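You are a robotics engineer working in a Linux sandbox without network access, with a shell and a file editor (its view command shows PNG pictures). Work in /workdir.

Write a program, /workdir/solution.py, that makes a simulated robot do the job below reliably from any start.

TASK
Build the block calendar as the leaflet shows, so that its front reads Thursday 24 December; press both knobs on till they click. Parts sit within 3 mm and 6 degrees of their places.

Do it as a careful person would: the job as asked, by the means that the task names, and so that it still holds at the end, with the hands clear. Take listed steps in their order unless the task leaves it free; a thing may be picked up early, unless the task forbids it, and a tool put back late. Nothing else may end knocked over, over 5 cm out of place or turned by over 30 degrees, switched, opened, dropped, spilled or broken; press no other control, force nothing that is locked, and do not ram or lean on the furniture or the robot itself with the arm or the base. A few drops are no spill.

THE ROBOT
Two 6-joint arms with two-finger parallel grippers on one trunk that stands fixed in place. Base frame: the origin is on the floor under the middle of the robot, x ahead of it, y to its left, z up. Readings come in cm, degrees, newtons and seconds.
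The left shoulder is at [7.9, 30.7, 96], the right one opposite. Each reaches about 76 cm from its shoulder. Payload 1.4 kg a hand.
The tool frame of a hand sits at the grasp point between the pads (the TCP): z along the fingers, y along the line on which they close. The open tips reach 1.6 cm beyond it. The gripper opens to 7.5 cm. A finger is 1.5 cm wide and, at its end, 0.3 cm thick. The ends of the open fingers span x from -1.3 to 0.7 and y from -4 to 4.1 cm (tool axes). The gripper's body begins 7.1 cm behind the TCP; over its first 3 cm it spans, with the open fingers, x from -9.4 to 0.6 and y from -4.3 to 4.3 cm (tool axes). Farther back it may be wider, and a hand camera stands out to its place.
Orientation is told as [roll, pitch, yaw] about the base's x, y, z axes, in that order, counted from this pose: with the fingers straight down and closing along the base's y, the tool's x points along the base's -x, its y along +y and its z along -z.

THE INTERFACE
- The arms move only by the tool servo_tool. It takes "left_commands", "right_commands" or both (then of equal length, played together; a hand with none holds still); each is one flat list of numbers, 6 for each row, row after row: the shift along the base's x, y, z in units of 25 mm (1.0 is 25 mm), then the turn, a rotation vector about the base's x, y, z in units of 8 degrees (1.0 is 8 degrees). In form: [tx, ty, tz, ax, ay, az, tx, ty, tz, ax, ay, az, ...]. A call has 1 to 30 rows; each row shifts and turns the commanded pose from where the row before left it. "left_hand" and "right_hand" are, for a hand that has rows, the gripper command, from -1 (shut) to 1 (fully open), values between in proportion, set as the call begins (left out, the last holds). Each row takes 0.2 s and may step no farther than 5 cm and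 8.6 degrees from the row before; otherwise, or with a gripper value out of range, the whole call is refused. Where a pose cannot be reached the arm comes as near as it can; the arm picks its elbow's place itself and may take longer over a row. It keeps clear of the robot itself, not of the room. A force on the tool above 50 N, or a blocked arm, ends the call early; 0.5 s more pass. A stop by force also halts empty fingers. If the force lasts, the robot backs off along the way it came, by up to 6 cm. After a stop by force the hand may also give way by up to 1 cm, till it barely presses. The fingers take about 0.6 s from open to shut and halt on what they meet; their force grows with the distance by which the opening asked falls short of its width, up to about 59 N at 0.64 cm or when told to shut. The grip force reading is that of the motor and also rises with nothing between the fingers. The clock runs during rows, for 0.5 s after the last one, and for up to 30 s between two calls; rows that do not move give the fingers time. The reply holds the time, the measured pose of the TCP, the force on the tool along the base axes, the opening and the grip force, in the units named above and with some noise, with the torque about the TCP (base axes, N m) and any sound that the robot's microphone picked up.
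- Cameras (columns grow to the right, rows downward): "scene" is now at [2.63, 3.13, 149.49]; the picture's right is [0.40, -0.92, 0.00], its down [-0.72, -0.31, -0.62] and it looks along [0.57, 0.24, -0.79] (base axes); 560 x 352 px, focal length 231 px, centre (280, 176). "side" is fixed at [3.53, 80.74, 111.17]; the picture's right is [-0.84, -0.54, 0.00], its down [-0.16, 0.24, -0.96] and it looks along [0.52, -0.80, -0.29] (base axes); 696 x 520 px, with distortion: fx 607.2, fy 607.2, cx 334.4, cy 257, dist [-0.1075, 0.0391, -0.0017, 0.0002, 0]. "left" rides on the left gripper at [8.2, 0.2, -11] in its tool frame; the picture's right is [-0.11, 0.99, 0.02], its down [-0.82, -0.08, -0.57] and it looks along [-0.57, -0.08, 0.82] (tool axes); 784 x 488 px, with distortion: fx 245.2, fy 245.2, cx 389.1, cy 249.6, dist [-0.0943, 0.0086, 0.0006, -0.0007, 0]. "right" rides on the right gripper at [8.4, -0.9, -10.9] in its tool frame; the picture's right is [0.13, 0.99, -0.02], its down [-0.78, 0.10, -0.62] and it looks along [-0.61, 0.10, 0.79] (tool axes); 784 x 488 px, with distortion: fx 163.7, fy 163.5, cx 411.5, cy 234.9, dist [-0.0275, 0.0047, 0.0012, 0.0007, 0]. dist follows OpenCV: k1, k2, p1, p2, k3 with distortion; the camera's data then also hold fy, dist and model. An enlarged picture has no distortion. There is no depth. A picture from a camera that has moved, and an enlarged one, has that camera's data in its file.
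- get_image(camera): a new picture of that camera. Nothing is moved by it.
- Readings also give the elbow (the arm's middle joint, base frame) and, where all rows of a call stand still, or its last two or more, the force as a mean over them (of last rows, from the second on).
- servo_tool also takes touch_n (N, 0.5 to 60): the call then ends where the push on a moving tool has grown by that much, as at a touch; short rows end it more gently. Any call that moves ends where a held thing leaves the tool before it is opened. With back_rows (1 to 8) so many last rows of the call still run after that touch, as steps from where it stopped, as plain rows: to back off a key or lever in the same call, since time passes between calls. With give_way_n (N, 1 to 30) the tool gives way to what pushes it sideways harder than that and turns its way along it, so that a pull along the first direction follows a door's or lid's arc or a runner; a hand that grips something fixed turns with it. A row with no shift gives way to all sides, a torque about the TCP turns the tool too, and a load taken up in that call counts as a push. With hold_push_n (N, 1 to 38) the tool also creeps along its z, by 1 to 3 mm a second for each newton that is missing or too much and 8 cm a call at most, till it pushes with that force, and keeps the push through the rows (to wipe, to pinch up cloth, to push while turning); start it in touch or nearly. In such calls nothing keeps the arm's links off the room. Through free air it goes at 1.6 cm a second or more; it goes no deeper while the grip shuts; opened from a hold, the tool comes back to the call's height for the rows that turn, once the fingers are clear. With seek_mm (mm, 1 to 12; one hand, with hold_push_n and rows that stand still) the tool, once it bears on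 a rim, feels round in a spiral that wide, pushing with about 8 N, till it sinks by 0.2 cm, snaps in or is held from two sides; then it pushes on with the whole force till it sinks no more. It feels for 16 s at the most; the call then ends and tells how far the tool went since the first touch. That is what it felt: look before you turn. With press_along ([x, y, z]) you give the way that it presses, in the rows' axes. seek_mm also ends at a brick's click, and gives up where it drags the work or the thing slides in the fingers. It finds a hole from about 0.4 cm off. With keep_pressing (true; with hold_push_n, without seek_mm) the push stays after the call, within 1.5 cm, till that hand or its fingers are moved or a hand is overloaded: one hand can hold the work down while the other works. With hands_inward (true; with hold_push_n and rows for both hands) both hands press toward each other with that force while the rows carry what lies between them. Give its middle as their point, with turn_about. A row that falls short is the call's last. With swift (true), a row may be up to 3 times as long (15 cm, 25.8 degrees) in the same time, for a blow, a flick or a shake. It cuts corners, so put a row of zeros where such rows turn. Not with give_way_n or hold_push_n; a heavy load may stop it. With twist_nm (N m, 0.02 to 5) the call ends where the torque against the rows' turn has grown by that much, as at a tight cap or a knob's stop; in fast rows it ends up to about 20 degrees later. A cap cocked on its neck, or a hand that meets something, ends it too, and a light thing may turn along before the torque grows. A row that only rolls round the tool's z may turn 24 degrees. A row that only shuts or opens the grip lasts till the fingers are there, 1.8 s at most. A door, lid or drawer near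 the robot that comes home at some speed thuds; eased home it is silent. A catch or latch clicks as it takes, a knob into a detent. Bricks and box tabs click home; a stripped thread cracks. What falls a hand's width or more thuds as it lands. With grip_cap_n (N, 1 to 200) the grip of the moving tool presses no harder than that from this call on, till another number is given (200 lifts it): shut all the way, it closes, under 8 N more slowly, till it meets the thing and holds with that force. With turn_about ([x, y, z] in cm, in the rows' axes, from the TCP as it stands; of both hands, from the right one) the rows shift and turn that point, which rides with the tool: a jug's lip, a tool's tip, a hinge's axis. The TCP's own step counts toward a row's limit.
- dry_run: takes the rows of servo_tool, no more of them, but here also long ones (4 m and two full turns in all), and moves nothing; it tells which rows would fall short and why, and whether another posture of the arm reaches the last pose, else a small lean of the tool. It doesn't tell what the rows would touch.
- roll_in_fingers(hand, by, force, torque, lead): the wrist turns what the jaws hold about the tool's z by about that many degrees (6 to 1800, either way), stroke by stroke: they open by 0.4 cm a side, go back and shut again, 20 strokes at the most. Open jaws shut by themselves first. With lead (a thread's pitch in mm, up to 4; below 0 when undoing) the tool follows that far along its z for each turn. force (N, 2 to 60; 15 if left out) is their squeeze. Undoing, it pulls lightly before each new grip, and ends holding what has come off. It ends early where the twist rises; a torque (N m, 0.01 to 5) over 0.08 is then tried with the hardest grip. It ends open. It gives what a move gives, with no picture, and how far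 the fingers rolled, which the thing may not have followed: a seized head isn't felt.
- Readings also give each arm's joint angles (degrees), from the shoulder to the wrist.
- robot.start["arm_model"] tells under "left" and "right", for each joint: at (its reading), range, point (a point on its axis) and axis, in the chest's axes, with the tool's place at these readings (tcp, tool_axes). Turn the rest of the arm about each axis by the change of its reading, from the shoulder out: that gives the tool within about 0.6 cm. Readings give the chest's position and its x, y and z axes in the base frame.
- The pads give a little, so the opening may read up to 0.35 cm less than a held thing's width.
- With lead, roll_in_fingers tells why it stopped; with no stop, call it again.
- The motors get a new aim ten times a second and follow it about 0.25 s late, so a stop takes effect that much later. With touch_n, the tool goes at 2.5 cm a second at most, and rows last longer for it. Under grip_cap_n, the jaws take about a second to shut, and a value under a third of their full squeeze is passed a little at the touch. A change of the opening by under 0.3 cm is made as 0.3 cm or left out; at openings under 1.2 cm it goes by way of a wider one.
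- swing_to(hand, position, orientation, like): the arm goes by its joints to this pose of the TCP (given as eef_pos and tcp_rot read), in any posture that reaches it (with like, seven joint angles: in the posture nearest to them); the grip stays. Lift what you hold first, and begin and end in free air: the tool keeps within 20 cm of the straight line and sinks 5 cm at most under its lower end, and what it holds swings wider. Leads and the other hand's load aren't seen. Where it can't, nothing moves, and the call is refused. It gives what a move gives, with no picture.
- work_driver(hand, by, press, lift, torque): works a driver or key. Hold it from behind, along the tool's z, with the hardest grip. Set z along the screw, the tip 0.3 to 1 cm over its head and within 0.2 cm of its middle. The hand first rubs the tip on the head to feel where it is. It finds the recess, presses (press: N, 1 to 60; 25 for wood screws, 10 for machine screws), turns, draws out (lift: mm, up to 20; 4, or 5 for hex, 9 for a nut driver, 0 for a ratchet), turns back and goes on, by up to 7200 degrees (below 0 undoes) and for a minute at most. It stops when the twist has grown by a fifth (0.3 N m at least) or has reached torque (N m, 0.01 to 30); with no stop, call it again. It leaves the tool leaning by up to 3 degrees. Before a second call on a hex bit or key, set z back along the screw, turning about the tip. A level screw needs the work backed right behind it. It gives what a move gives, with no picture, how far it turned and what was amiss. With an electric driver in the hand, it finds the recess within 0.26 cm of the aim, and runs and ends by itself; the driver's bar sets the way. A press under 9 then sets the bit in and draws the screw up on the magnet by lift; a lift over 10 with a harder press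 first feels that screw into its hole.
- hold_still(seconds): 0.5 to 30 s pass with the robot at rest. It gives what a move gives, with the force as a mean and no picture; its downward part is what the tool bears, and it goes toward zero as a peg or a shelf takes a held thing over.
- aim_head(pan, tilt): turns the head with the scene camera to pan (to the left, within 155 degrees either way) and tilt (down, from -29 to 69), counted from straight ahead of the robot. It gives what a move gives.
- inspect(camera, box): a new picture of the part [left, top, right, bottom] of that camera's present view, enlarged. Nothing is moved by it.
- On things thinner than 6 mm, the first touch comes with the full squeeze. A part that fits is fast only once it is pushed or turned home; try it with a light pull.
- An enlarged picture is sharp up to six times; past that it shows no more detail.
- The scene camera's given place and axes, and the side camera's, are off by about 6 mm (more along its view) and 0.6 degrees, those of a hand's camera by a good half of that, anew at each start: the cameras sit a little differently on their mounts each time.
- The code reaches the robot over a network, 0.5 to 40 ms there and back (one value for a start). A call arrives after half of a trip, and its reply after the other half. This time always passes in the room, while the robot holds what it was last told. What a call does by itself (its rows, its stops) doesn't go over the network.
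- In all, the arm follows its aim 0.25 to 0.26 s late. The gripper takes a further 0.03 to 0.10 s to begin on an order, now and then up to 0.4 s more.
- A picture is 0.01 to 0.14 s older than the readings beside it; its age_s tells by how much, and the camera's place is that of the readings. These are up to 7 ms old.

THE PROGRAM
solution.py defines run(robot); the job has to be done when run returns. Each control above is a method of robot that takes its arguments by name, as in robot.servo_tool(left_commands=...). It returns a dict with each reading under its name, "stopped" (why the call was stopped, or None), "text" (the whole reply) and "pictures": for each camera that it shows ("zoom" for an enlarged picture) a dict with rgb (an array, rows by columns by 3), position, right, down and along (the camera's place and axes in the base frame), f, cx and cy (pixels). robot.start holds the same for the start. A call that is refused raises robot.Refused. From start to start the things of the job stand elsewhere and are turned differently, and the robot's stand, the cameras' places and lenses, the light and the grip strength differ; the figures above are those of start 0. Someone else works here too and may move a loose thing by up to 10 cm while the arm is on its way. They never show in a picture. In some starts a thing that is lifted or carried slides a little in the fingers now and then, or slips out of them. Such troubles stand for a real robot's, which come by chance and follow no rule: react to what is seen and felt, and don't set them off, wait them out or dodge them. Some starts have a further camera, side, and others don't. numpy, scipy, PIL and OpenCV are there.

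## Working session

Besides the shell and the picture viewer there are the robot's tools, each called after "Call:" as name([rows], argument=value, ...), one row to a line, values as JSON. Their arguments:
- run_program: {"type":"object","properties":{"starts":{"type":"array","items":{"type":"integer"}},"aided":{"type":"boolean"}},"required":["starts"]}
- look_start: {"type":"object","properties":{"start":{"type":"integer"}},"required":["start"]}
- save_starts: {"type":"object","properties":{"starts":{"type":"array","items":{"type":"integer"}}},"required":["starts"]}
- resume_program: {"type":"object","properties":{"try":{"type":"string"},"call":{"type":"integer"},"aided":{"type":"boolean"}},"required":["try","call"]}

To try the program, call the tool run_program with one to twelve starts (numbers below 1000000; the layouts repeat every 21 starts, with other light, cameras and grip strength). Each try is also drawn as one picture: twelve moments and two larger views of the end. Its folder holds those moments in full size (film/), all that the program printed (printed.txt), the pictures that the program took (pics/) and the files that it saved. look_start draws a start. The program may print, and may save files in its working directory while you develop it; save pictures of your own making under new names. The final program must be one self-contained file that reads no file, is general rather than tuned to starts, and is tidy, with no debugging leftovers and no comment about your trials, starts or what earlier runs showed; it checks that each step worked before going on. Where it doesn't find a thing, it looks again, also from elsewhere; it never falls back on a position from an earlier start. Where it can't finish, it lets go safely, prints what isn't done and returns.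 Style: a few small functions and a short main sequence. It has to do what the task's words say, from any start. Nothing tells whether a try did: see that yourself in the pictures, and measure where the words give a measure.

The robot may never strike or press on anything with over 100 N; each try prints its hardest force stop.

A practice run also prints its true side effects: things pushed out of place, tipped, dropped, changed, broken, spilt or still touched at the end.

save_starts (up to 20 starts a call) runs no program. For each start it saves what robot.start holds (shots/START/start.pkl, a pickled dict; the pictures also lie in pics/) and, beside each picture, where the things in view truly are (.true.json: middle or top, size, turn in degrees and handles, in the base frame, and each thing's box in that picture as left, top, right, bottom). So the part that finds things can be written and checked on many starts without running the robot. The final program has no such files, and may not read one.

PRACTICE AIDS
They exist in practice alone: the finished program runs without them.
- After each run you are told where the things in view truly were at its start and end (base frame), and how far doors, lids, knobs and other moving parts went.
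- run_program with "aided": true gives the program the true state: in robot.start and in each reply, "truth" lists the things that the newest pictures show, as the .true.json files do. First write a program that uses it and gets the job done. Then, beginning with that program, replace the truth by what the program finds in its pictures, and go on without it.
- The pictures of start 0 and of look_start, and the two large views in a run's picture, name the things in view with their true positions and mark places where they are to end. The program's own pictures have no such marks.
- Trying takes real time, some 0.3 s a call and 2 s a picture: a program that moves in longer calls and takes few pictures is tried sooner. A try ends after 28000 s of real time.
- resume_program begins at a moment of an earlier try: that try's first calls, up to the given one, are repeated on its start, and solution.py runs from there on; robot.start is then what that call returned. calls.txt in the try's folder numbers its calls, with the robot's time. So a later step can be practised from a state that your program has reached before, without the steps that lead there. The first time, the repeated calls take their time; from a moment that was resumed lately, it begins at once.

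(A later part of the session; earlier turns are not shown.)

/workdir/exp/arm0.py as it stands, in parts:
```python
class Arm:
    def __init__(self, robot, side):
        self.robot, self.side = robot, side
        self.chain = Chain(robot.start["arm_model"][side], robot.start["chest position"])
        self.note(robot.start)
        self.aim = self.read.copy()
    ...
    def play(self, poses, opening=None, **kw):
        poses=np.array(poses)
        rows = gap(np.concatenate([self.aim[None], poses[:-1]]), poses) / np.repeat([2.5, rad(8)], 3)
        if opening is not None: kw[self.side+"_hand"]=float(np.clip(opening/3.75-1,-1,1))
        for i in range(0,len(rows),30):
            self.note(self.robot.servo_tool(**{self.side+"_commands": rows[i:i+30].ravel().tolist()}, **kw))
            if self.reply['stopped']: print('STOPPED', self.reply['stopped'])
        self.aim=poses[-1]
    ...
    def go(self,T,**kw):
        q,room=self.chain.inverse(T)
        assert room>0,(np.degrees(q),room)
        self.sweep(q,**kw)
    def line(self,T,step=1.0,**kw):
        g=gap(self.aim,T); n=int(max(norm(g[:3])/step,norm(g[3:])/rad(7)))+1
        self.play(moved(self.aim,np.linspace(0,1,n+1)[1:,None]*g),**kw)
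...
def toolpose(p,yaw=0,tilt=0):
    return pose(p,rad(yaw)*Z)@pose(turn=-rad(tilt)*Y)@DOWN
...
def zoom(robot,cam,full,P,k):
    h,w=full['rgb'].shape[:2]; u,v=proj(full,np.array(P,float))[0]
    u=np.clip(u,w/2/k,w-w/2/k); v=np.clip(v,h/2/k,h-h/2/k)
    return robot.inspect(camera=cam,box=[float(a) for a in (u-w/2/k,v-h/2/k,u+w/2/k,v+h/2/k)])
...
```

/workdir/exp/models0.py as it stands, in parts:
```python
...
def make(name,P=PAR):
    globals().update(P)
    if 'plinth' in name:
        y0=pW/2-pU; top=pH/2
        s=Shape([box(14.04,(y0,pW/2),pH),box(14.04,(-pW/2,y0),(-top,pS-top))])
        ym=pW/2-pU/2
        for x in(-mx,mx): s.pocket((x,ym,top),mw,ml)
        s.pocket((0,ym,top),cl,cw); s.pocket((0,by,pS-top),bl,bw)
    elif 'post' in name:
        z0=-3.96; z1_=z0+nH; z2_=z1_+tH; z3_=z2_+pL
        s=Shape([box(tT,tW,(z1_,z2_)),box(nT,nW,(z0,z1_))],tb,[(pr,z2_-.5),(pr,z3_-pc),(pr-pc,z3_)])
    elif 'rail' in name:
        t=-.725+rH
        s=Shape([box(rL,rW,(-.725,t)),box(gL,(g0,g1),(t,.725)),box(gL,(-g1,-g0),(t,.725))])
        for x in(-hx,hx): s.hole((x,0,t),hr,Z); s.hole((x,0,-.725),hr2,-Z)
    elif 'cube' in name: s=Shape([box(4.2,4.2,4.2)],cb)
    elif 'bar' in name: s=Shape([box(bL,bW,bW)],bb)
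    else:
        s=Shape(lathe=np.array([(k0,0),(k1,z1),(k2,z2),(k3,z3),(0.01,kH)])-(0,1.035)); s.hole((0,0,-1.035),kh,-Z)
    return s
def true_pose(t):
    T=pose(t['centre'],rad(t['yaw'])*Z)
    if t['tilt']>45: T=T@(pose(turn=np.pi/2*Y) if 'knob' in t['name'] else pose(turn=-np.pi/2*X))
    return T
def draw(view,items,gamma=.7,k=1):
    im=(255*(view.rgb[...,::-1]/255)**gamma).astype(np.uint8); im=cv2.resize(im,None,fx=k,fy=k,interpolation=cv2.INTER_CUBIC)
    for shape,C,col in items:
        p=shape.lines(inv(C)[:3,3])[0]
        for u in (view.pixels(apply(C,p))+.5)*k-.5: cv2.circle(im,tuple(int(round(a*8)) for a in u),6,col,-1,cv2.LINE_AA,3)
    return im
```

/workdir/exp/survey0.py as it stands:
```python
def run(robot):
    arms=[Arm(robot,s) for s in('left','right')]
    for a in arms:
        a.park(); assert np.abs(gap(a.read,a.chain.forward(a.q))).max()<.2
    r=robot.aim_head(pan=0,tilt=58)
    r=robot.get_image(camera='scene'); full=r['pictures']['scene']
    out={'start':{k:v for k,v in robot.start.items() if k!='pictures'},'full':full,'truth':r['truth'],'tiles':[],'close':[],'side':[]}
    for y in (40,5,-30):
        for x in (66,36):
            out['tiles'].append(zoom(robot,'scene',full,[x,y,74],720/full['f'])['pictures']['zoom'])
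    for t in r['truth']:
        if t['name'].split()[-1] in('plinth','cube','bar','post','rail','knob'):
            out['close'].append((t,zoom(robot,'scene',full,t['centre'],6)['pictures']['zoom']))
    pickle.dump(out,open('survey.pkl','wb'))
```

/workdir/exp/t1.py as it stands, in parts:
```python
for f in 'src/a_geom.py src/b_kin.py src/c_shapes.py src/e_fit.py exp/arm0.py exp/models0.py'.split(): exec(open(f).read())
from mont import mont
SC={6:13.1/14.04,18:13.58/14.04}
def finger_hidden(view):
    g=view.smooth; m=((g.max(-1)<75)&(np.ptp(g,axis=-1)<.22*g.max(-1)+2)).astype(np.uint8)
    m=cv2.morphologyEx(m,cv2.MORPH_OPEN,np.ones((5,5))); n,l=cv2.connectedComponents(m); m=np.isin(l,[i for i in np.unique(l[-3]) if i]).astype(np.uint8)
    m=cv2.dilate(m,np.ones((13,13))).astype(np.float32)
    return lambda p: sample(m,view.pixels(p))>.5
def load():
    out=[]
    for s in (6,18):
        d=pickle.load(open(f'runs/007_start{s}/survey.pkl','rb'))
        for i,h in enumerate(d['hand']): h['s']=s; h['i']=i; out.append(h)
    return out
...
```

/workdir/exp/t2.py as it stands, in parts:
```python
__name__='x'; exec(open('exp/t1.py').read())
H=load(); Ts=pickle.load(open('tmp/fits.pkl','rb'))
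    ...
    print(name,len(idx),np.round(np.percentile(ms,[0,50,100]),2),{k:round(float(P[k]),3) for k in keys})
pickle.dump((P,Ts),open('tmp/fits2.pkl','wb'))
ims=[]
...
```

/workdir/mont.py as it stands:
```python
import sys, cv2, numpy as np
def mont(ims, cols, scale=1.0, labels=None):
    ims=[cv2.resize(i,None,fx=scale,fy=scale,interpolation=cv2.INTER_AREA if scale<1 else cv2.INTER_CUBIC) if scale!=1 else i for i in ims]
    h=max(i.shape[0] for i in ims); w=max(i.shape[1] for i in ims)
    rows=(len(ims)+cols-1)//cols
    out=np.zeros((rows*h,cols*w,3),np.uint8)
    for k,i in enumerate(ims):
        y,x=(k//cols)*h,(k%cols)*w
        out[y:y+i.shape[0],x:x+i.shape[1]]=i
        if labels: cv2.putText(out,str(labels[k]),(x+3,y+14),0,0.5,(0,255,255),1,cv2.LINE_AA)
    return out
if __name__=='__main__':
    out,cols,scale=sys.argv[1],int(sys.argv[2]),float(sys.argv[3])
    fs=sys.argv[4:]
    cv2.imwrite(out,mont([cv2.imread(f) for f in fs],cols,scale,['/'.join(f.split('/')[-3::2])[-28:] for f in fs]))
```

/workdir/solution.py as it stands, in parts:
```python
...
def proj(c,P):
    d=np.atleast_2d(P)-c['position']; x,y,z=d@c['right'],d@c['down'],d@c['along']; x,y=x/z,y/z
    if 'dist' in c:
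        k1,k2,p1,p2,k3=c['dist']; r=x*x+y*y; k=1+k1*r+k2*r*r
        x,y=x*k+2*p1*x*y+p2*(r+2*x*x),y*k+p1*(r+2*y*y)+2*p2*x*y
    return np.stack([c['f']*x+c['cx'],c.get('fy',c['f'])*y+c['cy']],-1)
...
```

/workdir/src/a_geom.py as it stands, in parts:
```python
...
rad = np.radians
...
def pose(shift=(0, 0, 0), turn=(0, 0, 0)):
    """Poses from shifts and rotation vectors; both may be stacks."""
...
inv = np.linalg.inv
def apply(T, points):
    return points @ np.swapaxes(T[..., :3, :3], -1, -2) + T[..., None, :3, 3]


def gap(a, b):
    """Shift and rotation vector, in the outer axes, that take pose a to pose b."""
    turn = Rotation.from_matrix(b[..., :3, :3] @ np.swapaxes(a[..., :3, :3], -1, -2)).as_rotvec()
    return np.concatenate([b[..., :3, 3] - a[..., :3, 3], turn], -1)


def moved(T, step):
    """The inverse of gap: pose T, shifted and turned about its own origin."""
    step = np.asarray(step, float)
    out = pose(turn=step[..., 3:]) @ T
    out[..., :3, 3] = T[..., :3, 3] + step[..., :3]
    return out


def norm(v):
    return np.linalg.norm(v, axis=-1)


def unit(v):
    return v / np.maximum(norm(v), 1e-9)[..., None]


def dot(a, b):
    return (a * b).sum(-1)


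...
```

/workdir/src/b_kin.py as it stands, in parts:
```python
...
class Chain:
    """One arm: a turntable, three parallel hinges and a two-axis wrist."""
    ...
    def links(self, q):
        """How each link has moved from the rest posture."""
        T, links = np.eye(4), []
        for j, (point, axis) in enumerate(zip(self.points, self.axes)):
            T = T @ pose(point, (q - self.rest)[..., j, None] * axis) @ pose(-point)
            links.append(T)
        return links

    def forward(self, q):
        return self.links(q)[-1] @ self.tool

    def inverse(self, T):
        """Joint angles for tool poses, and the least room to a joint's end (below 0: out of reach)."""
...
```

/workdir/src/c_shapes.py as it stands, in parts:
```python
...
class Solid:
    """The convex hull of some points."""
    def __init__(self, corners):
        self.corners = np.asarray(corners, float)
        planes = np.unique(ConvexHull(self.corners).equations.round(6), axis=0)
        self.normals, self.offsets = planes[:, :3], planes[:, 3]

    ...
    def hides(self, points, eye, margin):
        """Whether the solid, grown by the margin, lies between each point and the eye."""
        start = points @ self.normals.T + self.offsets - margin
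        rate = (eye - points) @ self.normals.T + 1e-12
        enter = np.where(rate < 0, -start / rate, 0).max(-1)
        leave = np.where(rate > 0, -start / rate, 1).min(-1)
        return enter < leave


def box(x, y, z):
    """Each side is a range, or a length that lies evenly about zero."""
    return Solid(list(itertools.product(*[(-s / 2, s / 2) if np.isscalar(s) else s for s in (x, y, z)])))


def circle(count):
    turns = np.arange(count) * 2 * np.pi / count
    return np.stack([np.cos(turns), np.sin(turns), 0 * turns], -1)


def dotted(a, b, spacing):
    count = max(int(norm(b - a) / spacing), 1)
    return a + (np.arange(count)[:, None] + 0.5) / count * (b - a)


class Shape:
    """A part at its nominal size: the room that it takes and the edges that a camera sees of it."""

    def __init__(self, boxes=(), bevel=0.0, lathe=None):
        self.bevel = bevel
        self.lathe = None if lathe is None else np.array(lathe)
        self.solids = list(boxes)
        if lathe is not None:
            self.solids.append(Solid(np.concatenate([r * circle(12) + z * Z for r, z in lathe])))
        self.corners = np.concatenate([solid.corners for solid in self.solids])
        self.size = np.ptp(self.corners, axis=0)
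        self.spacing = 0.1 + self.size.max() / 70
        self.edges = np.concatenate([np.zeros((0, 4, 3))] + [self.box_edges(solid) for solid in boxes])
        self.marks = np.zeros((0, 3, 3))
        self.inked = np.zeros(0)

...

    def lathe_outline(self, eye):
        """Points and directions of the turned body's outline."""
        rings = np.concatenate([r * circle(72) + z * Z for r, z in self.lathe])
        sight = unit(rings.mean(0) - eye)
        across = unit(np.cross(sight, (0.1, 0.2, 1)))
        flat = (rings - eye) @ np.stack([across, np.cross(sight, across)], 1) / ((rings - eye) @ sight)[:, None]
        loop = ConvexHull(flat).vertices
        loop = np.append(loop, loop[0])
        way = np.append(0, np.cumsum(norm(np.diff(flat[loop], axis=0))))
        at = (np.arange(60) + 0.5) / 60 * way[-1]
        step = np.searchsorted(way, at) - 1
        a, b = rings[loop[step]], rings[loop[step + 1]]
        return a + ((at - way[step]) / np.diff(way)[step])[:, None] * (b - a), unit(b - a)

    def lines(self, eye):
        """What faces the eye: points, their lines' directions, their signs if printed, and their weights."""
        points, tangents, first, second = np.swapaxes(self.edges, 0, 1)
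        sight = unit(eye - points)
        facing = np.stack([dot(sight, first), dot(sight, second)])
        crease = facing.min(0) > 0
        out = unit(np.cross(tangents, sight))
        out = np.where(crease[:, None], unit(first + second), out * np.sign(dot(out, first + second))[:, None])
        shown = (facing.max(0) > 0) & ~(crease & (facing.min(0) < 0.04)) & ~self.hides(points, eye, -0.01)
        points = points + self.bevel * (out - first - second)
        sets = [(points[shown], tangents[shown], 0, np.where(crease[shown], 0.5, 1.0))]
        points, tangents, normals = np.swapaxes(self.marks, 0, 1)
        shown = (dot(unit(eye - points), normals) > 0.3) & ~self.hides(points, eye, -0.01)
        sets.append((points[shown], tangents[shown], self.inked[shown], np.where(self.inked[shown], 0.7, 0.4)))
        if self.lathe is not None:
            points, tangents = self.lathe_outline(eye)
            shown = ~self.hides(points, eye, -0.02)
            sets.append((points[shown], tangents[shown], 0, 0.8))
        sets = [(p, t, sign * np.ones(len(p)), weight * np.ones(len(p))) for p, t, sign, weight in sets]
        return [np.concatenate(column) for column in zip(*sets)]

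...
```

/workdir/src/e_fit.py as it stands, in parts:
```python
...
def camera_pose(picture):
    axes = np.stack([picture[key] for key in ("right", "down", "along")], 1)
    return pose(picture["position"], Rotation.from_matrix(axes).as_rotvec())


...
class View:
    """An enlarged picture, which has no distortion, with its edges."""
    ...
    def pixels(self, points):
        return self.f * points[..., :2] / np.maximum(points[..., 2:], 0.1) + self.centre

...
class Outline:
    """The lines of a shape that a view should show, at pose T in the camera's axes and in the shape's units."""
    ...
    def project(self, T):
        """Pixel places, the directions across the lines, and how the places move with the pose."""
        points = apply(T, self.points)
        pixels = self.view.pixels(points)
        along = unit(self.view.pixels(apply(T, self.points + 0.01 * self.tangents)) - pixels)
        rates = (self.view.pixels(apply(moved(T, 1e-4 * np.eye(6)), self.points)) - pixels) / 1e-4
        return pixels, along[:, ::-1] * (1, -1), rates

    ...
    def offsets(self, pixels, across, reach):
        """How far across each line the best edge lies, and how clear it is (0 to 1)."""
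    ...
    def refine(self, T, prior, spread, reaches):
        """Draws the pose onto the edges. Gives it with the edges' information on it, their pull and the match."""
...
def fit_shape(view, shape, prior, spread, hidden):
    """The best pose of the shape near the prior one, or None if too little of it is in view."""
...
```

View /workdir/tmp/a.png

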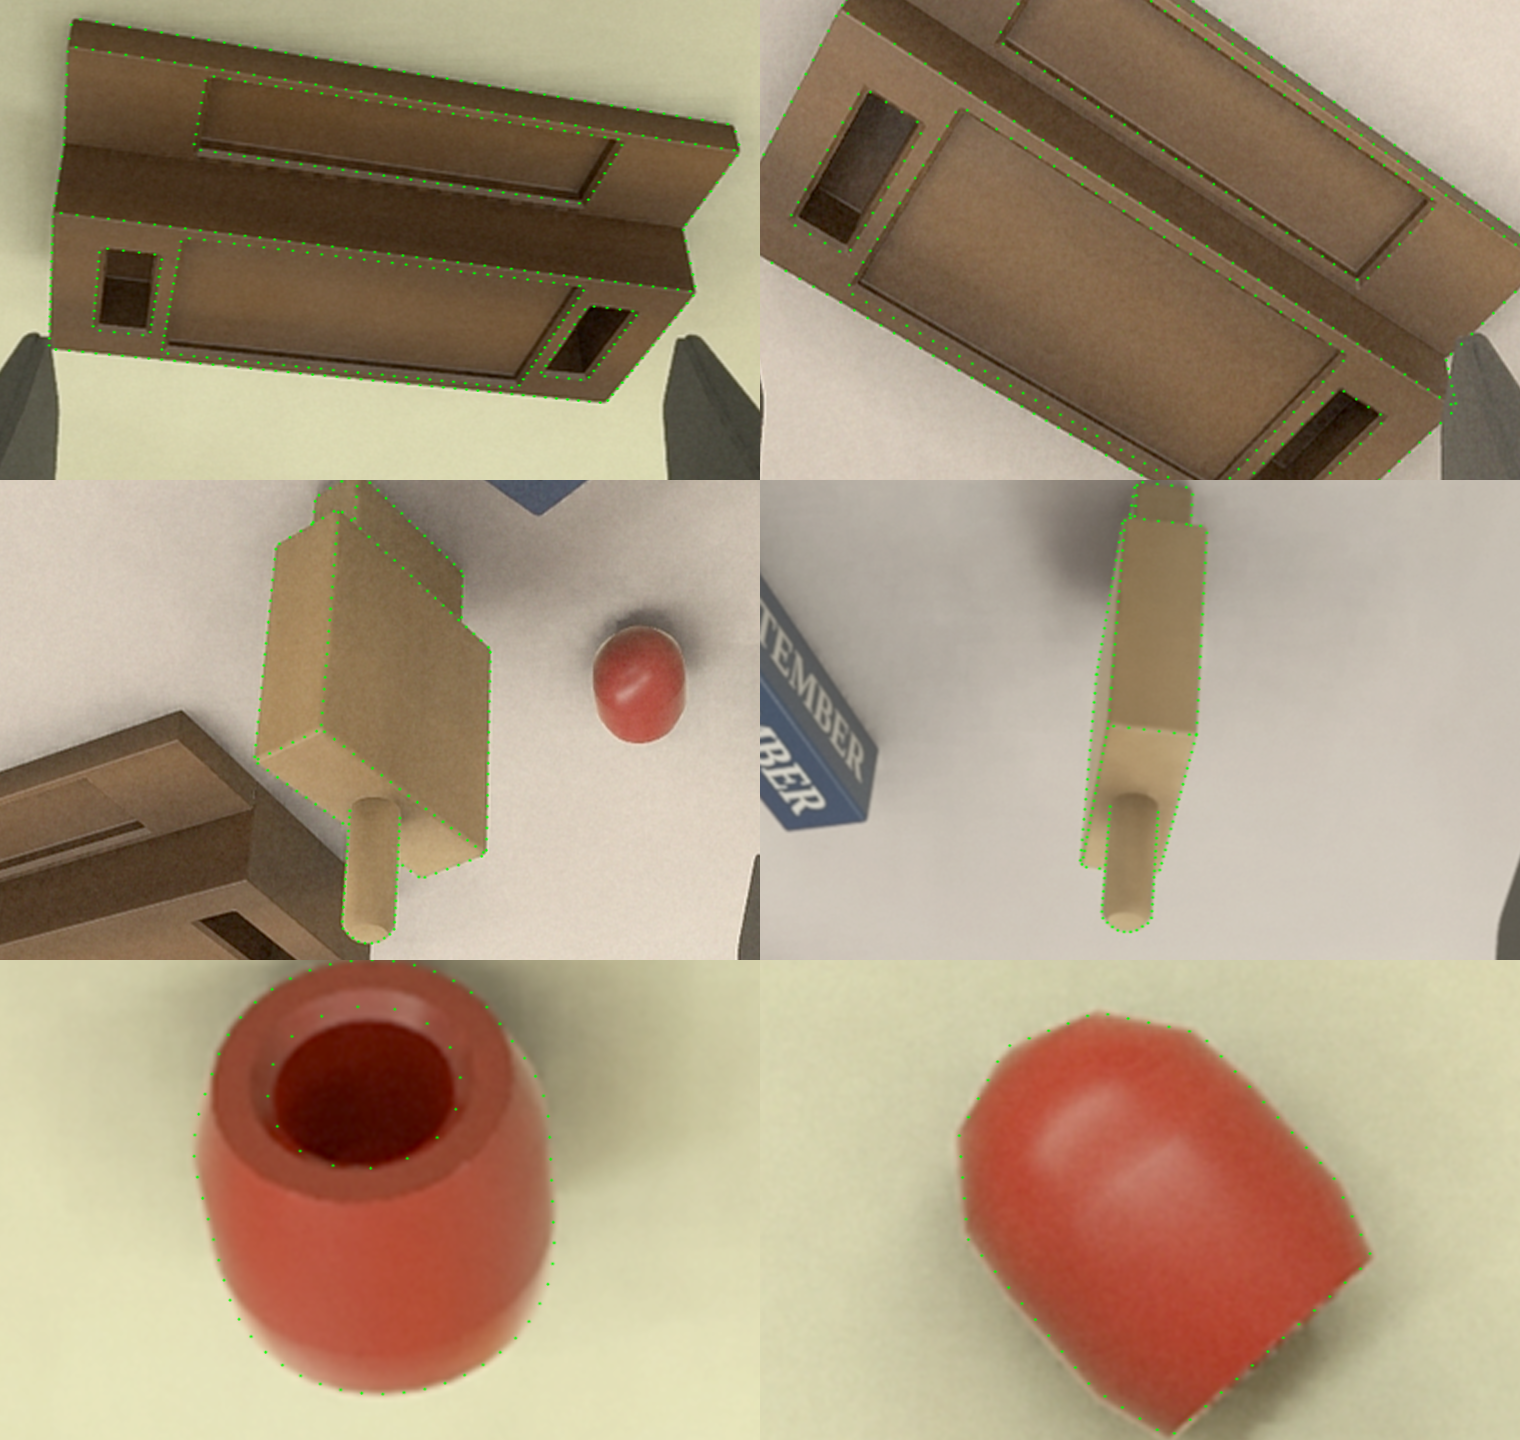

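```bash
cd /workdir
cat > exp/t3.py <<'E'
__name__='x'; exec(open('exp/t1.py').read())
from scipy.optimize import least_squares
H=load(); P,Ts=pickle.load(open('tmp/fits2.pkl','rb'))
for s in(6,18):
    d=pickle.load(open(f'runs/007_start{s}/survey.pkl','rb'))
    ch={a:Chain(d['start']['arm_model'][a],d['start']['chest position']) for a in('left','right')}
    M=[]; keys=[]; prev={}
    for h,T in zip(H,Ts):
        if h['s']!=s: continue
        h['dir']=np.sign(h['q']-prev.get(h['side'],h['q'])); prev[h['side']]=h['q']
        if 'knob' in h['t']['name'] or (s==18 and h['i'] in(26,27)): continue
        v=View(h['zoom']); f=Outline(v,make(h['t']['name'],P),T,finger_hidden(v)).refine(T,T,np.eye(6),(2,2))
        k=tuple(h['t']['centre']); 
        if k not in keys: keys.append(k)
        ray=np.append(T[:3,3]*.003,[0,0,0])
        cov=inv(f.information)*4+np.diag([.01]*3+[.002]*3)**2+np.outer(ray,ray)
        c=ch[h['side']]; q=c.inverse(h['read'])[0]; L=c.links(q)
        pts=np.array([apply(l,p[None])[0] for l,p in zip(L,c.points)]); ax=np.array([l[:3,:3]@a for l,a in zip(L,c.axes)])
        masses=[(1,(pts[1]+pts[2])/2,1.2),(2,(pts[2]+pts[3])/2,.9),(3,pts[4],.5),(5,apply(h['read'],np.array([[-4.4,0,-11.]]))[0],1.0)]
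        tau=np.array([sum(dot(np.cross(p-pts[j],-9.8*m*Z),ax[j])/100 for l,p,m in masses if l>=j) for j in range(6)])
        M.append((h,f.T,np.linalg.cholesky(inv(cov)).T,keys.index(k),q,inv(h['read'])@camera_pose(h['zoom']),tau))
    def res(x,sig,show=False):
        y=x*sig; out=[x]; G=[]
        for h,T,W,k,q,mount,tau in M:
            a=y[:36] if h['side']=='left' else y[36:72]; c=ch[h['side']]
            cam=pose(a[24:27])@moved(pose(c.points[0]),np.append([0,0,0],a[27:30]))@pose(-c.points[0])@c.forward(q+a[:6]+a[12:18]*tau+a[18:24]*h['dir']+a[30:36]*np.tanh(tau/.1))@mount@pose(a[6:9],a[9:12])
            e=y[74+3*k:77+3*k]; C=inv(cam)@moved(true_pose(h['t']),[e[0],e[1],y[72],0,0,e[2]]); C[:3,3]/=SC[s]*(1+y[73])
            g=gap(T,C); out.append(W@g); r=unit(T[:3,3]); G.append([norm(g[:3]-r*dot(r,g[:3])),dot(r,g[:3]),np.degrees(norm(g[3:]))])
        if show: return np.array(G)
        return np.concatenate(out)
    for name,(gv,bl,bs,gb) in dict(offs=(0,0,0,0),grav=(1,0,0,0),grav_dir=(1,1,0,0),grav_base=(1,0,1,0),grav_gback=(1,0,0,1),all=(1,1,1,1)).items():
        a=[.04]*6+[.35]*3+[.007]*3+[.01*gv]*6+[.005*bl]*6+[.3*bs]*3+[.01*bs]*3+[.01*gb]*6
        sig=np.array(a+a+[.04,.002]+[.03,.03,.005]*len(keys))
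        r=least_squares(res,np.zeros(len(sig)),args=(sig,),max_nfev=6); G=res(r.x,sig,True); y=r.x*sig
        print(s,name,len(M),'cost',round(2*r.cost),'rms lat,depth,rot',np.sqrt((G**2).mean(0)).round(3).tolist())
        if name in('offs','all'):
          for a in(y[:36],y[36:72]): print('    off',np.degrees(a[:6]),'mount',a[6:9],np.degrees(a[9:12]),*(() if name=='offs' else('\n       grav',np.degrees(a[12:18]),'dir',np.degrees(a[18:24]),'base',a[24:27],np.degrees(a[27:30]),'gb',np.degrees(a[30:36]))))
E
python3 exp/t3.py
```

```text
6 offs 28 cost 4891 rms lat,depth,rot [0.248, 0.292, 1.688]
    off [ 0.46 -0.37  1.96 -1.09  1.87  1.85] mount [-0.1   0.78  0.91] [ 1.36 -0.98 -0.74]
    off [-0.54  1.71 -2.69  3.23  0.28  0.66] mount [ 0.09 -0.79  0.26] [-0.21  0.87  0.5 ]
6 grav 28 cost 3515 rms lat,depth,rot [0.213, 0.184, 1.603]
6 grav_dir 28 cost 2147 rms lat,depth,rot [0.137, 0.204, 1.474]
6 grav_base 28 cost 462 rms lat,depth,rot [0.073, 0.119, 0.762]
6 grav_gback 28 cost 2629 rms lat,depth,rot [0.169, 0.27, 1.428]
6 all 28 cost 167 rms lat,depth,rot [0.041, 0.086, 0.626]
    off [ 0.22  0.51  1.43  0.08 -0.35  1.28] mount [-0.31  0.26  0.53] [-0.23 -0.21 -0.1 ] 
       grav [-0.    0.04 -0.02  0.39 -0.03 -0.  ] dir [-0.16 -0.02  0.03  0.02 -0.05  0.05] base [ 0.83  0.36 -0.05] [ 0.09 -1.52 -0.01] gb [ 0.    0.03  0.09 -0.01  0.07 -0.  ]
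    off [-0.01  0.35 -0.33  1.08 -0.23  1.82] mount [ 0.22 -0.57  0.15] [-0.09 -0.09 -0.11] 
       grav [-0.    0.07 -0.11  0.74 -0.17 -0.  ] dir [-0.1  -0.05  0.03 -0.03  0.    0.02] base [ 0.4  -0.23 -0.3 ] [ 0.17 -1.02 -0.  ] gb [-0.    0.02 -0.02  0.72  0.42 -0.  ]
18 offs 29 cost 4260 rms lat,depth,rot [0.228, 0.226, 2.221]
    off [ 0.07  0.5   0.35 -1.61 -0.17  3.34] mount [-0.07  0.65 -0.09] [ 0.24 -0.4  -0.44]
    off [-0.97  2.26 -4.27  4.45 -0.23 -0.35] mount [0.47 0.07 1.27] [1.22 0.26 0.02]
18 grav 29 cost 2232 rms lat,depth,rot [0.138, 0.221, 1.879]
18 grav_dir 29 cost 1838 rms lat,depth,rot [0.125, 0.212, 1.758]
18 grav_base 29 cost 548 rms lat,depth,rot [0.064, 0.176, 1.612]
18 grav_gback 29 cost 2083 rms lat,depth,rot [0.129, 0.191, 2.048]
18 all 29 cost 221 rms lat,depth,rot [0.04, 0.141, 1.566]
    off [-0.26 -0.04  0.31 -2.72 -1.07  3.37] mount [-0.22  0.19  0.35] [ 0.24  0.09 -0.05] 
       grav [-0.    0.08 -0.08  0.61 -0.4   0.  ] dir [-0.13 -0.01  0.01 -0.06 -0.07  0.04] base [-1.15  0.45  0.02] [-0.02 -1.02  0.02] gb [ 0.   -0.    0.02  0.06  0.33 -0.  ]
    off [ 0.19 -0.43  0.89  1.59 -0.08  0.88] mount [0.44 0.   0.71] [-0.21  0.18  0.03] 
       grav [-0.    0.11 -0.01 -0.21 -0.54  0.  ] dir [-0.15 -0.04  0.12  0.19 -0.06  0.  ] base [ 1.04 -0.23  0.09] [ 0.02 -0.73  0.01] gb [-0.   -0.03  0.06  0.06  0.25  0.  ]
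```

```bash
cd /workdir
cat > exp/fine0.py <<'E'
def run(robot):
    rng=np.random.default_rng(0)
    a=Arm(robot,'left'); full=robot.start['pictures']['side']; out=[]
    p=np.array([36,24,88.]); v=unit(p-full['position']); z=unit(-Z-v*dot(v,-Z))
    for R in (np.stack([np.cross(v,z),v,z],1),np.stack([-np.cross(v,z),-v,z],1),np.stack([-v,np.cross(z,-v),z],1)):
        T=np.eye(4); T[:3,:3]=R; T[:3,3]=p
        if a.chain.inverse(T)[1]<.02: continue
        a.go(T); a.play([a.aim]*2)
        for k,back in((1.5,14),(4.5,4)):
            out.append(dict(read=a.read,q=a.q,zoom=zoom(robot,'side',full,p-back*z-back/3*R[:,0],k)['pictures']['zoom']))
    pickle.dump(out,open('finger.pkl','wb'))
    c=a.chain; log={}
    def ik(T): return c.inverse(T)[0]
    amp=rad([.4,.55,.6,.3,.3,.3]); dirs=np.array([1,1,-1,1,1,1])
    def naive(T,i): a.play([moved(a.aim,gap(a.read,T))])
    def dither(seq,gain=1):
        def f(T,i):
            q=ik(moved(a.aim,gain*gap(a.read,T))) if i else ik(a.aim)
            a.play(c.forward(q+np.array(seq)[:,None]*amp*dirs))
        return f
    def reapproach(T,i):
        q=ik(moved(a.aim,gap(a.read,T))) if i else ik(a.aim)
        up=np.sign(ik(moved(T,[0,0,1,0,0,0]))-ik(T)+1e-4)
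        a.play(c.forward(q+np.array([3,3,2,1,.5,0,0])[:,None]*amp*up))
    def pulse(T,i):
        e=ik(T)-ik(a.read); q=ik(T)
        a.play(c.forward(q+np.array([1,1,1,0])[:,None]*amp*np.clip(e/rad(.06),-1,1)))
    S=dict(naive=naive,d1=dither([1.6,-1.5,1.3,-1.15,1,-.85,.7,-.5,0]),d2=dither([2.5,-2.2,1.9,-1.7,1.5,-1.3,1.15,-1,.85,-.7,.5,0]),
       d3=dither(np.repeat([1.5,-1.35,1.2,-1.05,.9,-.75,.6,0],2)),re=reapproach,pulse=pulse)
    for name,f in S.items():
        E=[]; rng=np.random.default_rng(1); B=[]
        for k in range(7):
            T=toolpose(np.array([36,6,86])+rng.uniform(-2,2,3),-40+rng.uniform(-10,10))
            a.line(T); e=[gap(a.read,T)]
            for i in range(4): f(T,i); e.append(gap(a.read,T)); B.append(ik(a.aim)-ik(a.read))
            E.append(e)
        E=np.array(E); log[name]=E,np.array(B)
        print(name,'xy mm',10*np.sqrt((E[...,:2]**2).sum(-1).mean(0)),'z',10*np.sqrt((E[...,2]**2).mean(0)),'bias',np.degrees(B).mean(0),'sd',np.degrees(B).std(0))
    pickle.dump(log,open('log.pkl','wb'))
E
cat src/a_geom.py src/b_kin.py exp/arm0.py exp/fine0.py > solution.py
```

```text
(no output)
```

Call:
run_program(starts=[6,7], aided=true)

```text
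start 6: the program crashed; ended at 32 s after 35 calls; force stops 0; side effects: none; picture: runs/008_start6/film.png
truly, at the start (base frame, cm): calendar plinth middle [40.8, 22.6, 74.7], turned -70.0 degrees; red number cube middle [48.4, -22.5, 75.4], turned -114.0 degrees; green number cube middle [45.4, 6.6, 75.4], turned 39.0 degrees; weekday bar middle [49.0, -32.1, 74.4], turned -109.0 degrees; month bar middle [67.1, 13.0, 74.4], turned -85.0 degrees; side post middle [63.7, 23.2, 77.2], turned 161.0 degrees; side post middle [61.3, -12.1, 77.2], turned -41.0 degrees; top rail middle [37.0, -16.3, 74.2], turned 45.0 degrees; red knob middle [51.9, -12.2, 74.3], turned -116.0 degrees; red knob middle [38.3, -2.4, 74.3], turned 87.0 degrees; post holder middle [59.9, 6.6, 74.4], turned -84.0 degrees
truly, at the end (base frame, cm): calendar plinth middle [40.8, 22.6, 74.7], turned -70.0 degrees; red number cube middle [48.4, -22.5, 75.4], turned -114.0 degrees; green number cube middle [45.4, 6.6, 75.4], turned 39.0 degrees; weekday bar middle [49.0, -32.1, 74.4], turned -109.0 degrees; month bar middle [67.1, 13.0, 74.4], turned -85.0 degrees; side post middle [63.7, 23.2, 77.2], turned 161.0 degrees; side post middle [61.3, -12.1, 77.2], turned -41.0 degrees; top rail middle [37.0, -16.3, 74.2], turned 45.0 degrees; red knob middle [51.9, -12.2, 74.3], turned -116.0 degrees; red knob middle [38.3, -2.4, 74.3], turned 87.0 degrees; post holder middle [59.9, 6.6, 74.4], turned -84.0 degrees
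Traceback (most recent call last):
  File "solution.py", line 202, in run
    for i in range(4): f(T,i); e.append(gap(a.read,T)); B.append(ik(a.aim)-ik(a.read))
                       ~^^^^^
  File "solution.py", line 182, in naive
    def naive(T,i): a.play([moved(a.aim,gap(a.read,T))])
                    ~~~~~~^^^^^^^^^^^^^^^^^^^^^^^^^^^^^^
  File "solution.py", line 133, in play
    self.note(self.robot.servo_tool(**{self.side+"_commands": rows[i:i+30].ravel().tolist()}, **kw))
              ~~~~~~~~~~~~~~~~~~~~~^^^^^^^^^^^^^^^^^^^^^^^^^^^^^^^^^^^^^^^^^^^^^^^^^^^^^^^^^^^^^^^^
Refused: row 1 steps farther than a row can; nothing moved

start 7: the program ran to its end; ended at 419 s after 218 calls; force stops 0; side effects: none; picture: runs/008_start7/film.png
truly, at the start (base frame, cm): calendar plinth middle [57.7, 18.1, 74.9], turned -106.0 degrees; red number cube middle [49.8, 2.6, 75.6], turned -96.0 degrees; green number cube middle [48.2, 25.4, 75.6], turned -1.0 degrees; weekday bar middle [36.0, 39.9, 74.6], turned -160.0 degrees; month bar middle [38.9, 3.0, 74.6], turned -137.0 degrees; side post middle [46.3, 31.4, 77.3], turned -179.0 degrees; side post middle [42.8, 17.6, 77.3], turned 122.0 degrees; top rail middle [54.5, -10.1, 74.3], turned 161.0 degrees; red knob middle [44.7, -12.1, 74.4], turned 3.0 degrees; red knob middle [58.3, 28.0, 74.4], turned -1.0 degrees; post holder middle [57.9, 44.4, 74.6], turned -96.0 degrees
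truly, at the end (base frame, cm): calendar plinth middle [57.7, 18.1, 74.9], turned -106.0 degrees; red number cube middle [49.8, 2.6, 75.6], turned -96.0 degrees; green number cube middle [48.2, 25.4, 75.6], turned -1.0 degrees; weekday bar middle [36.0, 39.9, 74.6], turned -160.0 degrees; month bar middle [38.9, 3.0, 74.6], turned -137.0 degrees; side post middle [46.3, 31.4, 77.3], turned -179.0 degrees; side post middle [42.8, 17.6, 77.3], turned 122.0 degrees; top rail middle [54.5, -10.1, 74.3], turned 161.0 degrees; red knob middle [44.7, -12.1, 74.4], turned 3.0 degrees; red knob middle [58.3, 28.0, 74.4], turned -1.0 degrees; leaflet middle [77.5, 9.1, 86.3], turned -88.0 degrees; post holder middle [57.9, 44.4, 74.6], turned -96.0 degrees
naive xy mm [2.46 1.02 1.3  1.11 0.89] z [3.5  1.6  1.05 0.9  0.99] bias [-0.04 -0.2  -0.04 -0.2  -0.12 -0.12] sd [0.27 0.73 0.48 0.39 0.17 0.28]
d1 xy mm [2.48 1.72 0.94 0.78 0.92] z [3.81 3.11 1.47 0.58 1.19] bias [-0.06 -0.33 -0.26  0.14 -0.07 -0.11] sd [0.06 0.44 0.28 0.23 0.1  0.11]
d2 xy mm [2.89 1.99 1.07 0.75 1.01] z [4.02 2.37 1.42 0.72 1.95] bias [-0.1  -0.29 -0.2   0.01 -0.08 -0.38] sd [0.06 0.21 0.25 0.17 0.08 0.11]
d3 xy mm [3.59 2.19 0.94 0.84 0.73] z [3.17 2.67 1.72 0.96 1.23] bias [-0.22 -0.5   0.05 -0.17 -0.14 -0.63] sd [0.11 0.19 0.19 0.13 0.12 0.19]
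re xy mm [4.41 4.41 1.35 1.2  0.98] z [3.45 3.97 1.42 1.13 1.01] bias [-0.68  0.45  0.43 -0.37 -0.58 -1.23] sd [0.08 0.17 0.23 0.16 0.11 0.13]
pulse xy mm [4.3  3.35 3.19 3.48 3.07] z [4.39 3.29 3.38 3.67 3.08] bias [-0.29 -0.44  0.06 -0.19 -0.1  -0.81] sd [0.15 0.43 0.24 0.25 0.07 0.14]
```

```bash
cd /workdir
rm -f tmp/*.png; python3 - <<'E'
exec(open('/workdir/solution.py').read())
from mont import mont
F=pickle.load(open('runs/008_start7/finger.pkl','rb')); print(len(F))
ims=[]
for i,f in enumerate(F):
    c=f['zoom']; T=f['read']; v=T[:3,:3].T@unit(T[:3,3]-c['position']); print(v)
    k,W,Hh=(16,30,34) if i%2==0 else (48,14,11.3)
    u,w=np.meshgrid(np.arange(int(W*k))/k,np.arange(int(Hh*k))/k); z=w-Hh+3
    if abs(v[1])>.7: a=u-(W*2//3); P=np.stack([a,0*u-3.75*np.sign(v[1]),z],-1)
    else: a=u-W//2; P=np.stack([0*u-(4.4 if i%2==0 else 0),a,z],-1)
    m=proj(c,apply(T,P.reshape(-1,3))).reshape(u.shape+(2,)).astype(np.float32)
    im=cv2.remap(c['rgb'][...,::-1],m,None,cv2.INTER_LINEAR); im=(255*(im/255)**.55).astype(np.uint8)
    st=2 if i%2==0 else 1
    for x in range(-20,20,st):
        j=int(round((x-a[0,0])*k))
        if 0<=j<im.shape[1]: im[::4,j]=(0,255,255); cv2.putText(im,str(x),(j+1,im.shape[0]-3),0,.35,(0,0,255),1)
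    for x in range(-40,4,st):
        j=int(round((x-z[0,0])*k))
        if 0<=j<im.shape[0]: im[j,::4]=(0,255,255); cv2.putText(im,str(x),(1,j-1),0,.35,(0,0,255),1)
    ims.append(im[:540])
cv2.imwrite('tmp/a.png',np.vstack([np.hstack(ims[i:i+2]) for i in (0,len(ims)-2)]))
E
```

```text
4
[-0.   -1.    0.01]
[-0.   -1.    0.01]
[-1.   -0.01 -0.  ]
[-1.   -0.01 -0.  ]
```

View /workdir/tmp/a.png

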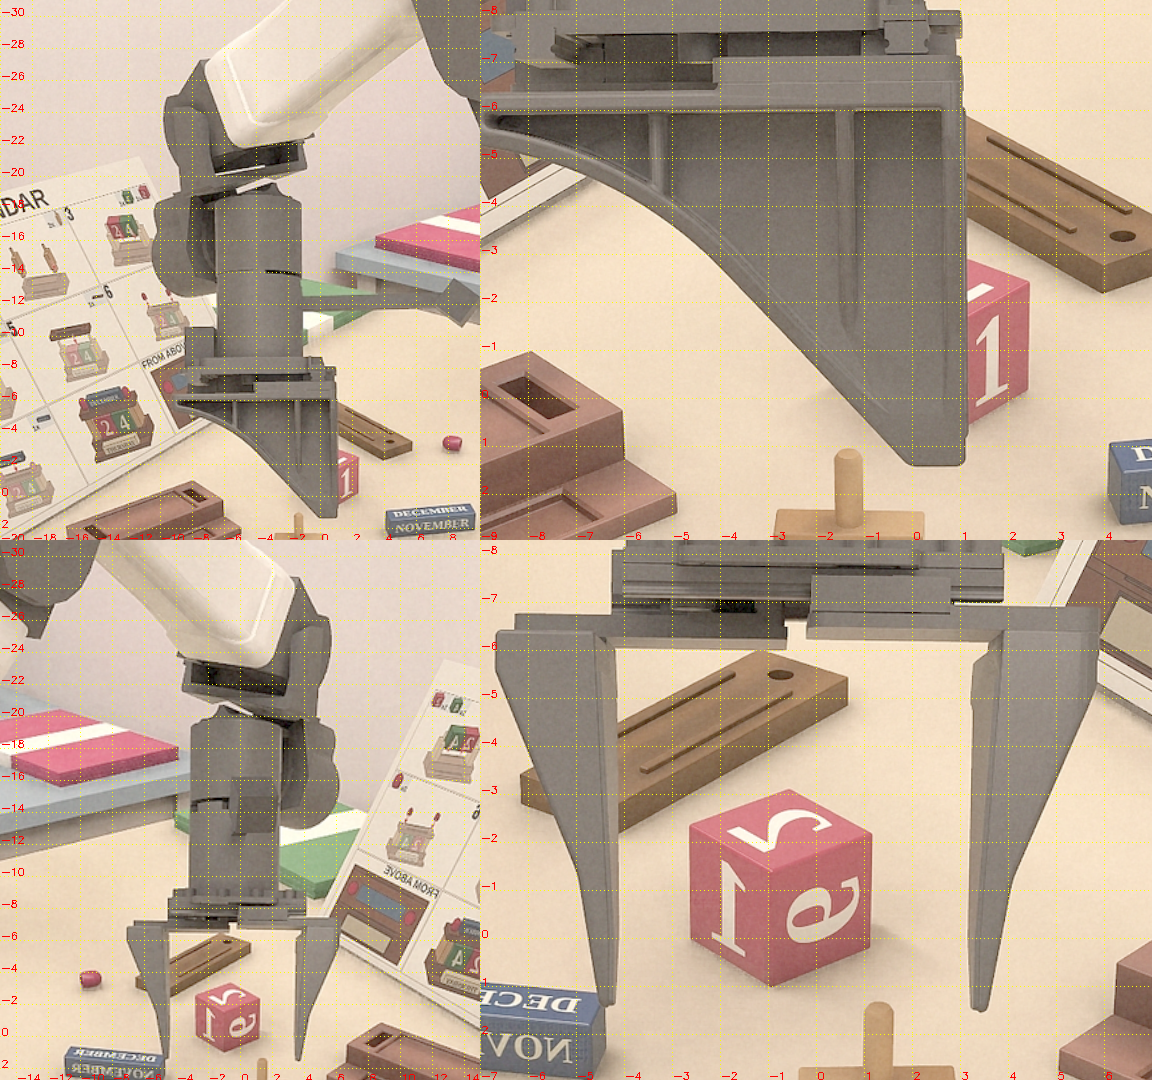

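```bash
cd /workdir
python3 - <<'E'
import re
s=open('src/c_shapes.py').read()
s=s.replace('''    def __init__(self, boxes=(), bevel=0.0, lathe=None):
        self.bevel = bevel
        self.lathe = None if lathe is None else np.array(lathe)
        self.solids = list(boxes)
        if lathe is not None:
            self.solids.append(Solid(np.concatenate([r * circle(12) + z * Z for r, z in lathe])))
''','''    def __init__(self, boxes=(), bevel=0.0, rounded=()):
        self.bevel, self.rounded = bevel, rounded
        self.solids = [*boxes, *rounded]
''')
a=s.index('    def lathe_outline'); b=s.index('    def lines(')
s=s[:a]+s[b:]
s=s.replace('''        return enter < leave
''','''        return enter < leave

    def outline(self, eye, count=60):
        """Points of the silhouette, and its direction there."""
        rays = self.corners - eye
        sight = unit(rays.mean(0))
        across = unit(np.cross(sight, (0.1, 0.2, 1)))
        flat = rays @ np.stack([across, np.cross(sight, across)], 1) / (rays @ sight)[:, None]
        loop = ConvexHull(flat).vertices
        loop = np.append(loop, loop[0])
        way = np.append(0, np.cumsum(norm(np.diff(flat[loop], axis=0))))
        at = (np.arange(count) + 0.5) / count * way[-1]
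        step = np.searchsorted(way, at) - 1
        a, b = self.corners[loop[step]], self.corners[loop[step + 1]]
        return a + ((at - way[step]) / np.diff(way)[step])[:, None] * (b - a), unit(b - a)
''')
s=s.replace('''        if self.lathe is not None:
            points, tangents = self.lathe_outline(eye)
''','''        for solid in self.rounded:
            points, tangents = solid.outline(eye)
''')
s=s.replace('''def dotted(''','''def turned(*profile):
    """A solid of revolution about z, from radii and heights."""
    return Solid(np.concatenate([radius * circle(36) + height * Z for radius, height in profile]))


def dotted(''')
open('src/c_shapes.py','w').write(s)
s=open('exp/models0.py').read()
s=s.replace('tb,[(pr,z2_-.5),(pr,z3_-pc),(pr-pc,z3_)])','tb,[turned((pr,z2_-.5),(pr,z3_-pc),(pr-pc,z3_))])').replace('lathe=np.array([(k0,0),(k1,z1),(k2,z2),(k3,z3),(0.01,kH)])-(0,1.035))','rounded=[turned(*(np.array([(k0,0),(k1,z1),(k2,z2),(k3,z3),(0.01,kH)])-(0,1.035)))])')
open('exp/models0.py','w').write(s)
E
cat > exp/t4.py <<'E'
__name__='x'; exec(open('exp/t1.py').read())
F=dict(a0=-.42,i0=.1,o0=.33,z1=1.0,a1=-.98,i1=0.0,a2=-3.15,o2=.85,i2=0.0)
def fingers(w,P):
    L=[(1.6,P['a0'],P['i0'],P['o0']),(P['z1'],P['a1'],P['i1'],.3),(-1.2,P['a2'],P['i2'],P['o2'])]
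    return Shape(rounded=[Solid([(x,s*(w/2+y),z) for z,a,i,o in L for x in(a,.65) for y in(i,o)]) for s in(-1,1)])
D=[]
for s in(6,18):
    for t in pickle.load(open(f'runs/007_start{s}/survey.pkl','rb'))['tips']:
        if t['width']>1:
            v=View(t['zoom']); T=inv(camera_pose(t['zoom']))@t['read']; D.append([v,T,T.copy(),t['width']])
keys=list(F); spread=np.diag([.5]*3+[.005]*3)**2
def hid(T): return lambda p: apply(inv(T),p)[:,2]<-1.1
for d in D: d[1]=fit_shape(d[0],fingers(d[3],F),d[1],spread,hid(d[1])).T
for reach in (10,8,7,6,5,4,4,3,3,2.5,2,2):
    A=np.eye(len(keys))*100; b=np.zeros(len(keys)); ms=[]
    for d in D:
        v,T,T0,w=d; sh=fingers(w,F)
        f=Outline(v,sh,T,hid(T)).refine(T,T0,spread,(reach,reach)); T=d[1]=f.T; ms.append(f.match)
        o=Outline(v,sh,T,hid(T)); px,ac,rt=o.project(T); off,cl_=o.offsets(px,ac,reach)
        os_=[Outline(v,fingers(w,{**F,k:F[k]+1e-5}),T,hid(T)) for k in keys]
        if any(len(x.points)!=len(o.points) for x in os_): continue
        Jp=np.stack([dot(v.pixels(apply(T,x.points))-px,ac)/1e-5 for x in os_],1); Jp[np.abs(Jp)>300]=0; J=dot(rt,ac).T
        w=o.weights**2*cl_/(1+(off/(.4*reach))**2)**2
        N=inv(J.T@(w[:,None]*J)+inv(spread)); B=Jp.T@(w[:,None]*J)
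        A+=Jp.T@(w[:,None]*Jp)-B@N@B.T; b+=Jp.T@(w*off)-B@N@(J.T@(w*off)+inv(spread)@gap(T,T0))
    for k,x in zip(keys,np.linalg.solve(A,b)): F[k]+=x
print(np.round(ms,2),{k:round(float(v),3) for k,v in F.items()})
for v,T,T0,w in D: g=gap(T0,T); print(w,g[:3],np.degrees(g[3:]),gap(inv(T0),inv(T))[:3])
cv2.imwrite('tmp/a.png',mont([draw(v,[(fingers(w,F),T,(0,255,0))],k=1.5)[200:600,200:1000] for v,T,T0,w in D[::3]][:2],2))
E
rm -f tmp/*.png; python3 exp/t4.py; cat src/a_geom.py src/b_kin.py exp/arm0.py exp/survey0.py > solution.py
```

```text
[0.97 0.98 0.97 0.94 0.97 0.97 0.98 0.97] {'a0': -0.465, 'i0': 0.075, 'o0': 0.358, 'z1': 0.262, 'a1': -1.656, 'i1': 0.07, 'a2': -2.933, 'o2': 0.862, 'i2': 0.142}
7.51 [ 0.37 -0.16 -0.43] [0.02 0.05 0.13] [-0.37 -0.37  0.26]
4.0 [ 0.37 -0.18 -0.21] [-0.01  0.03  0.1 ] [-0.26 -0.36  0.07]
7.51 [-0.11  0.57  0.3 ] [ 0.01 -0.08 -0.19] [0.65 0.07 0.05]
4.0 [-0.13  0.58  0.52] [-0.   -0.03 -0.12] [ 0.77  0.07 -0.13]
7.51 [ 0.19 -0.16  0.  ] [ 0.   -0.01  0.14] [-0.12 -0.18 -0.11]
4.0 [ 0.2  -0.13  0.21] [ 0.   -0.04  0.1 ] [ 0.03 -0.19 -0.26]
7.51 [-0.47  0.08 -0.54] [ 0.   -0.02 -0.01] [-0.25  0.46  0.49]
4.0 [-0.47  0.05 -0.35] [ 0.   -0.02 -0.01] [-0.15  0.46  0.33]
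```

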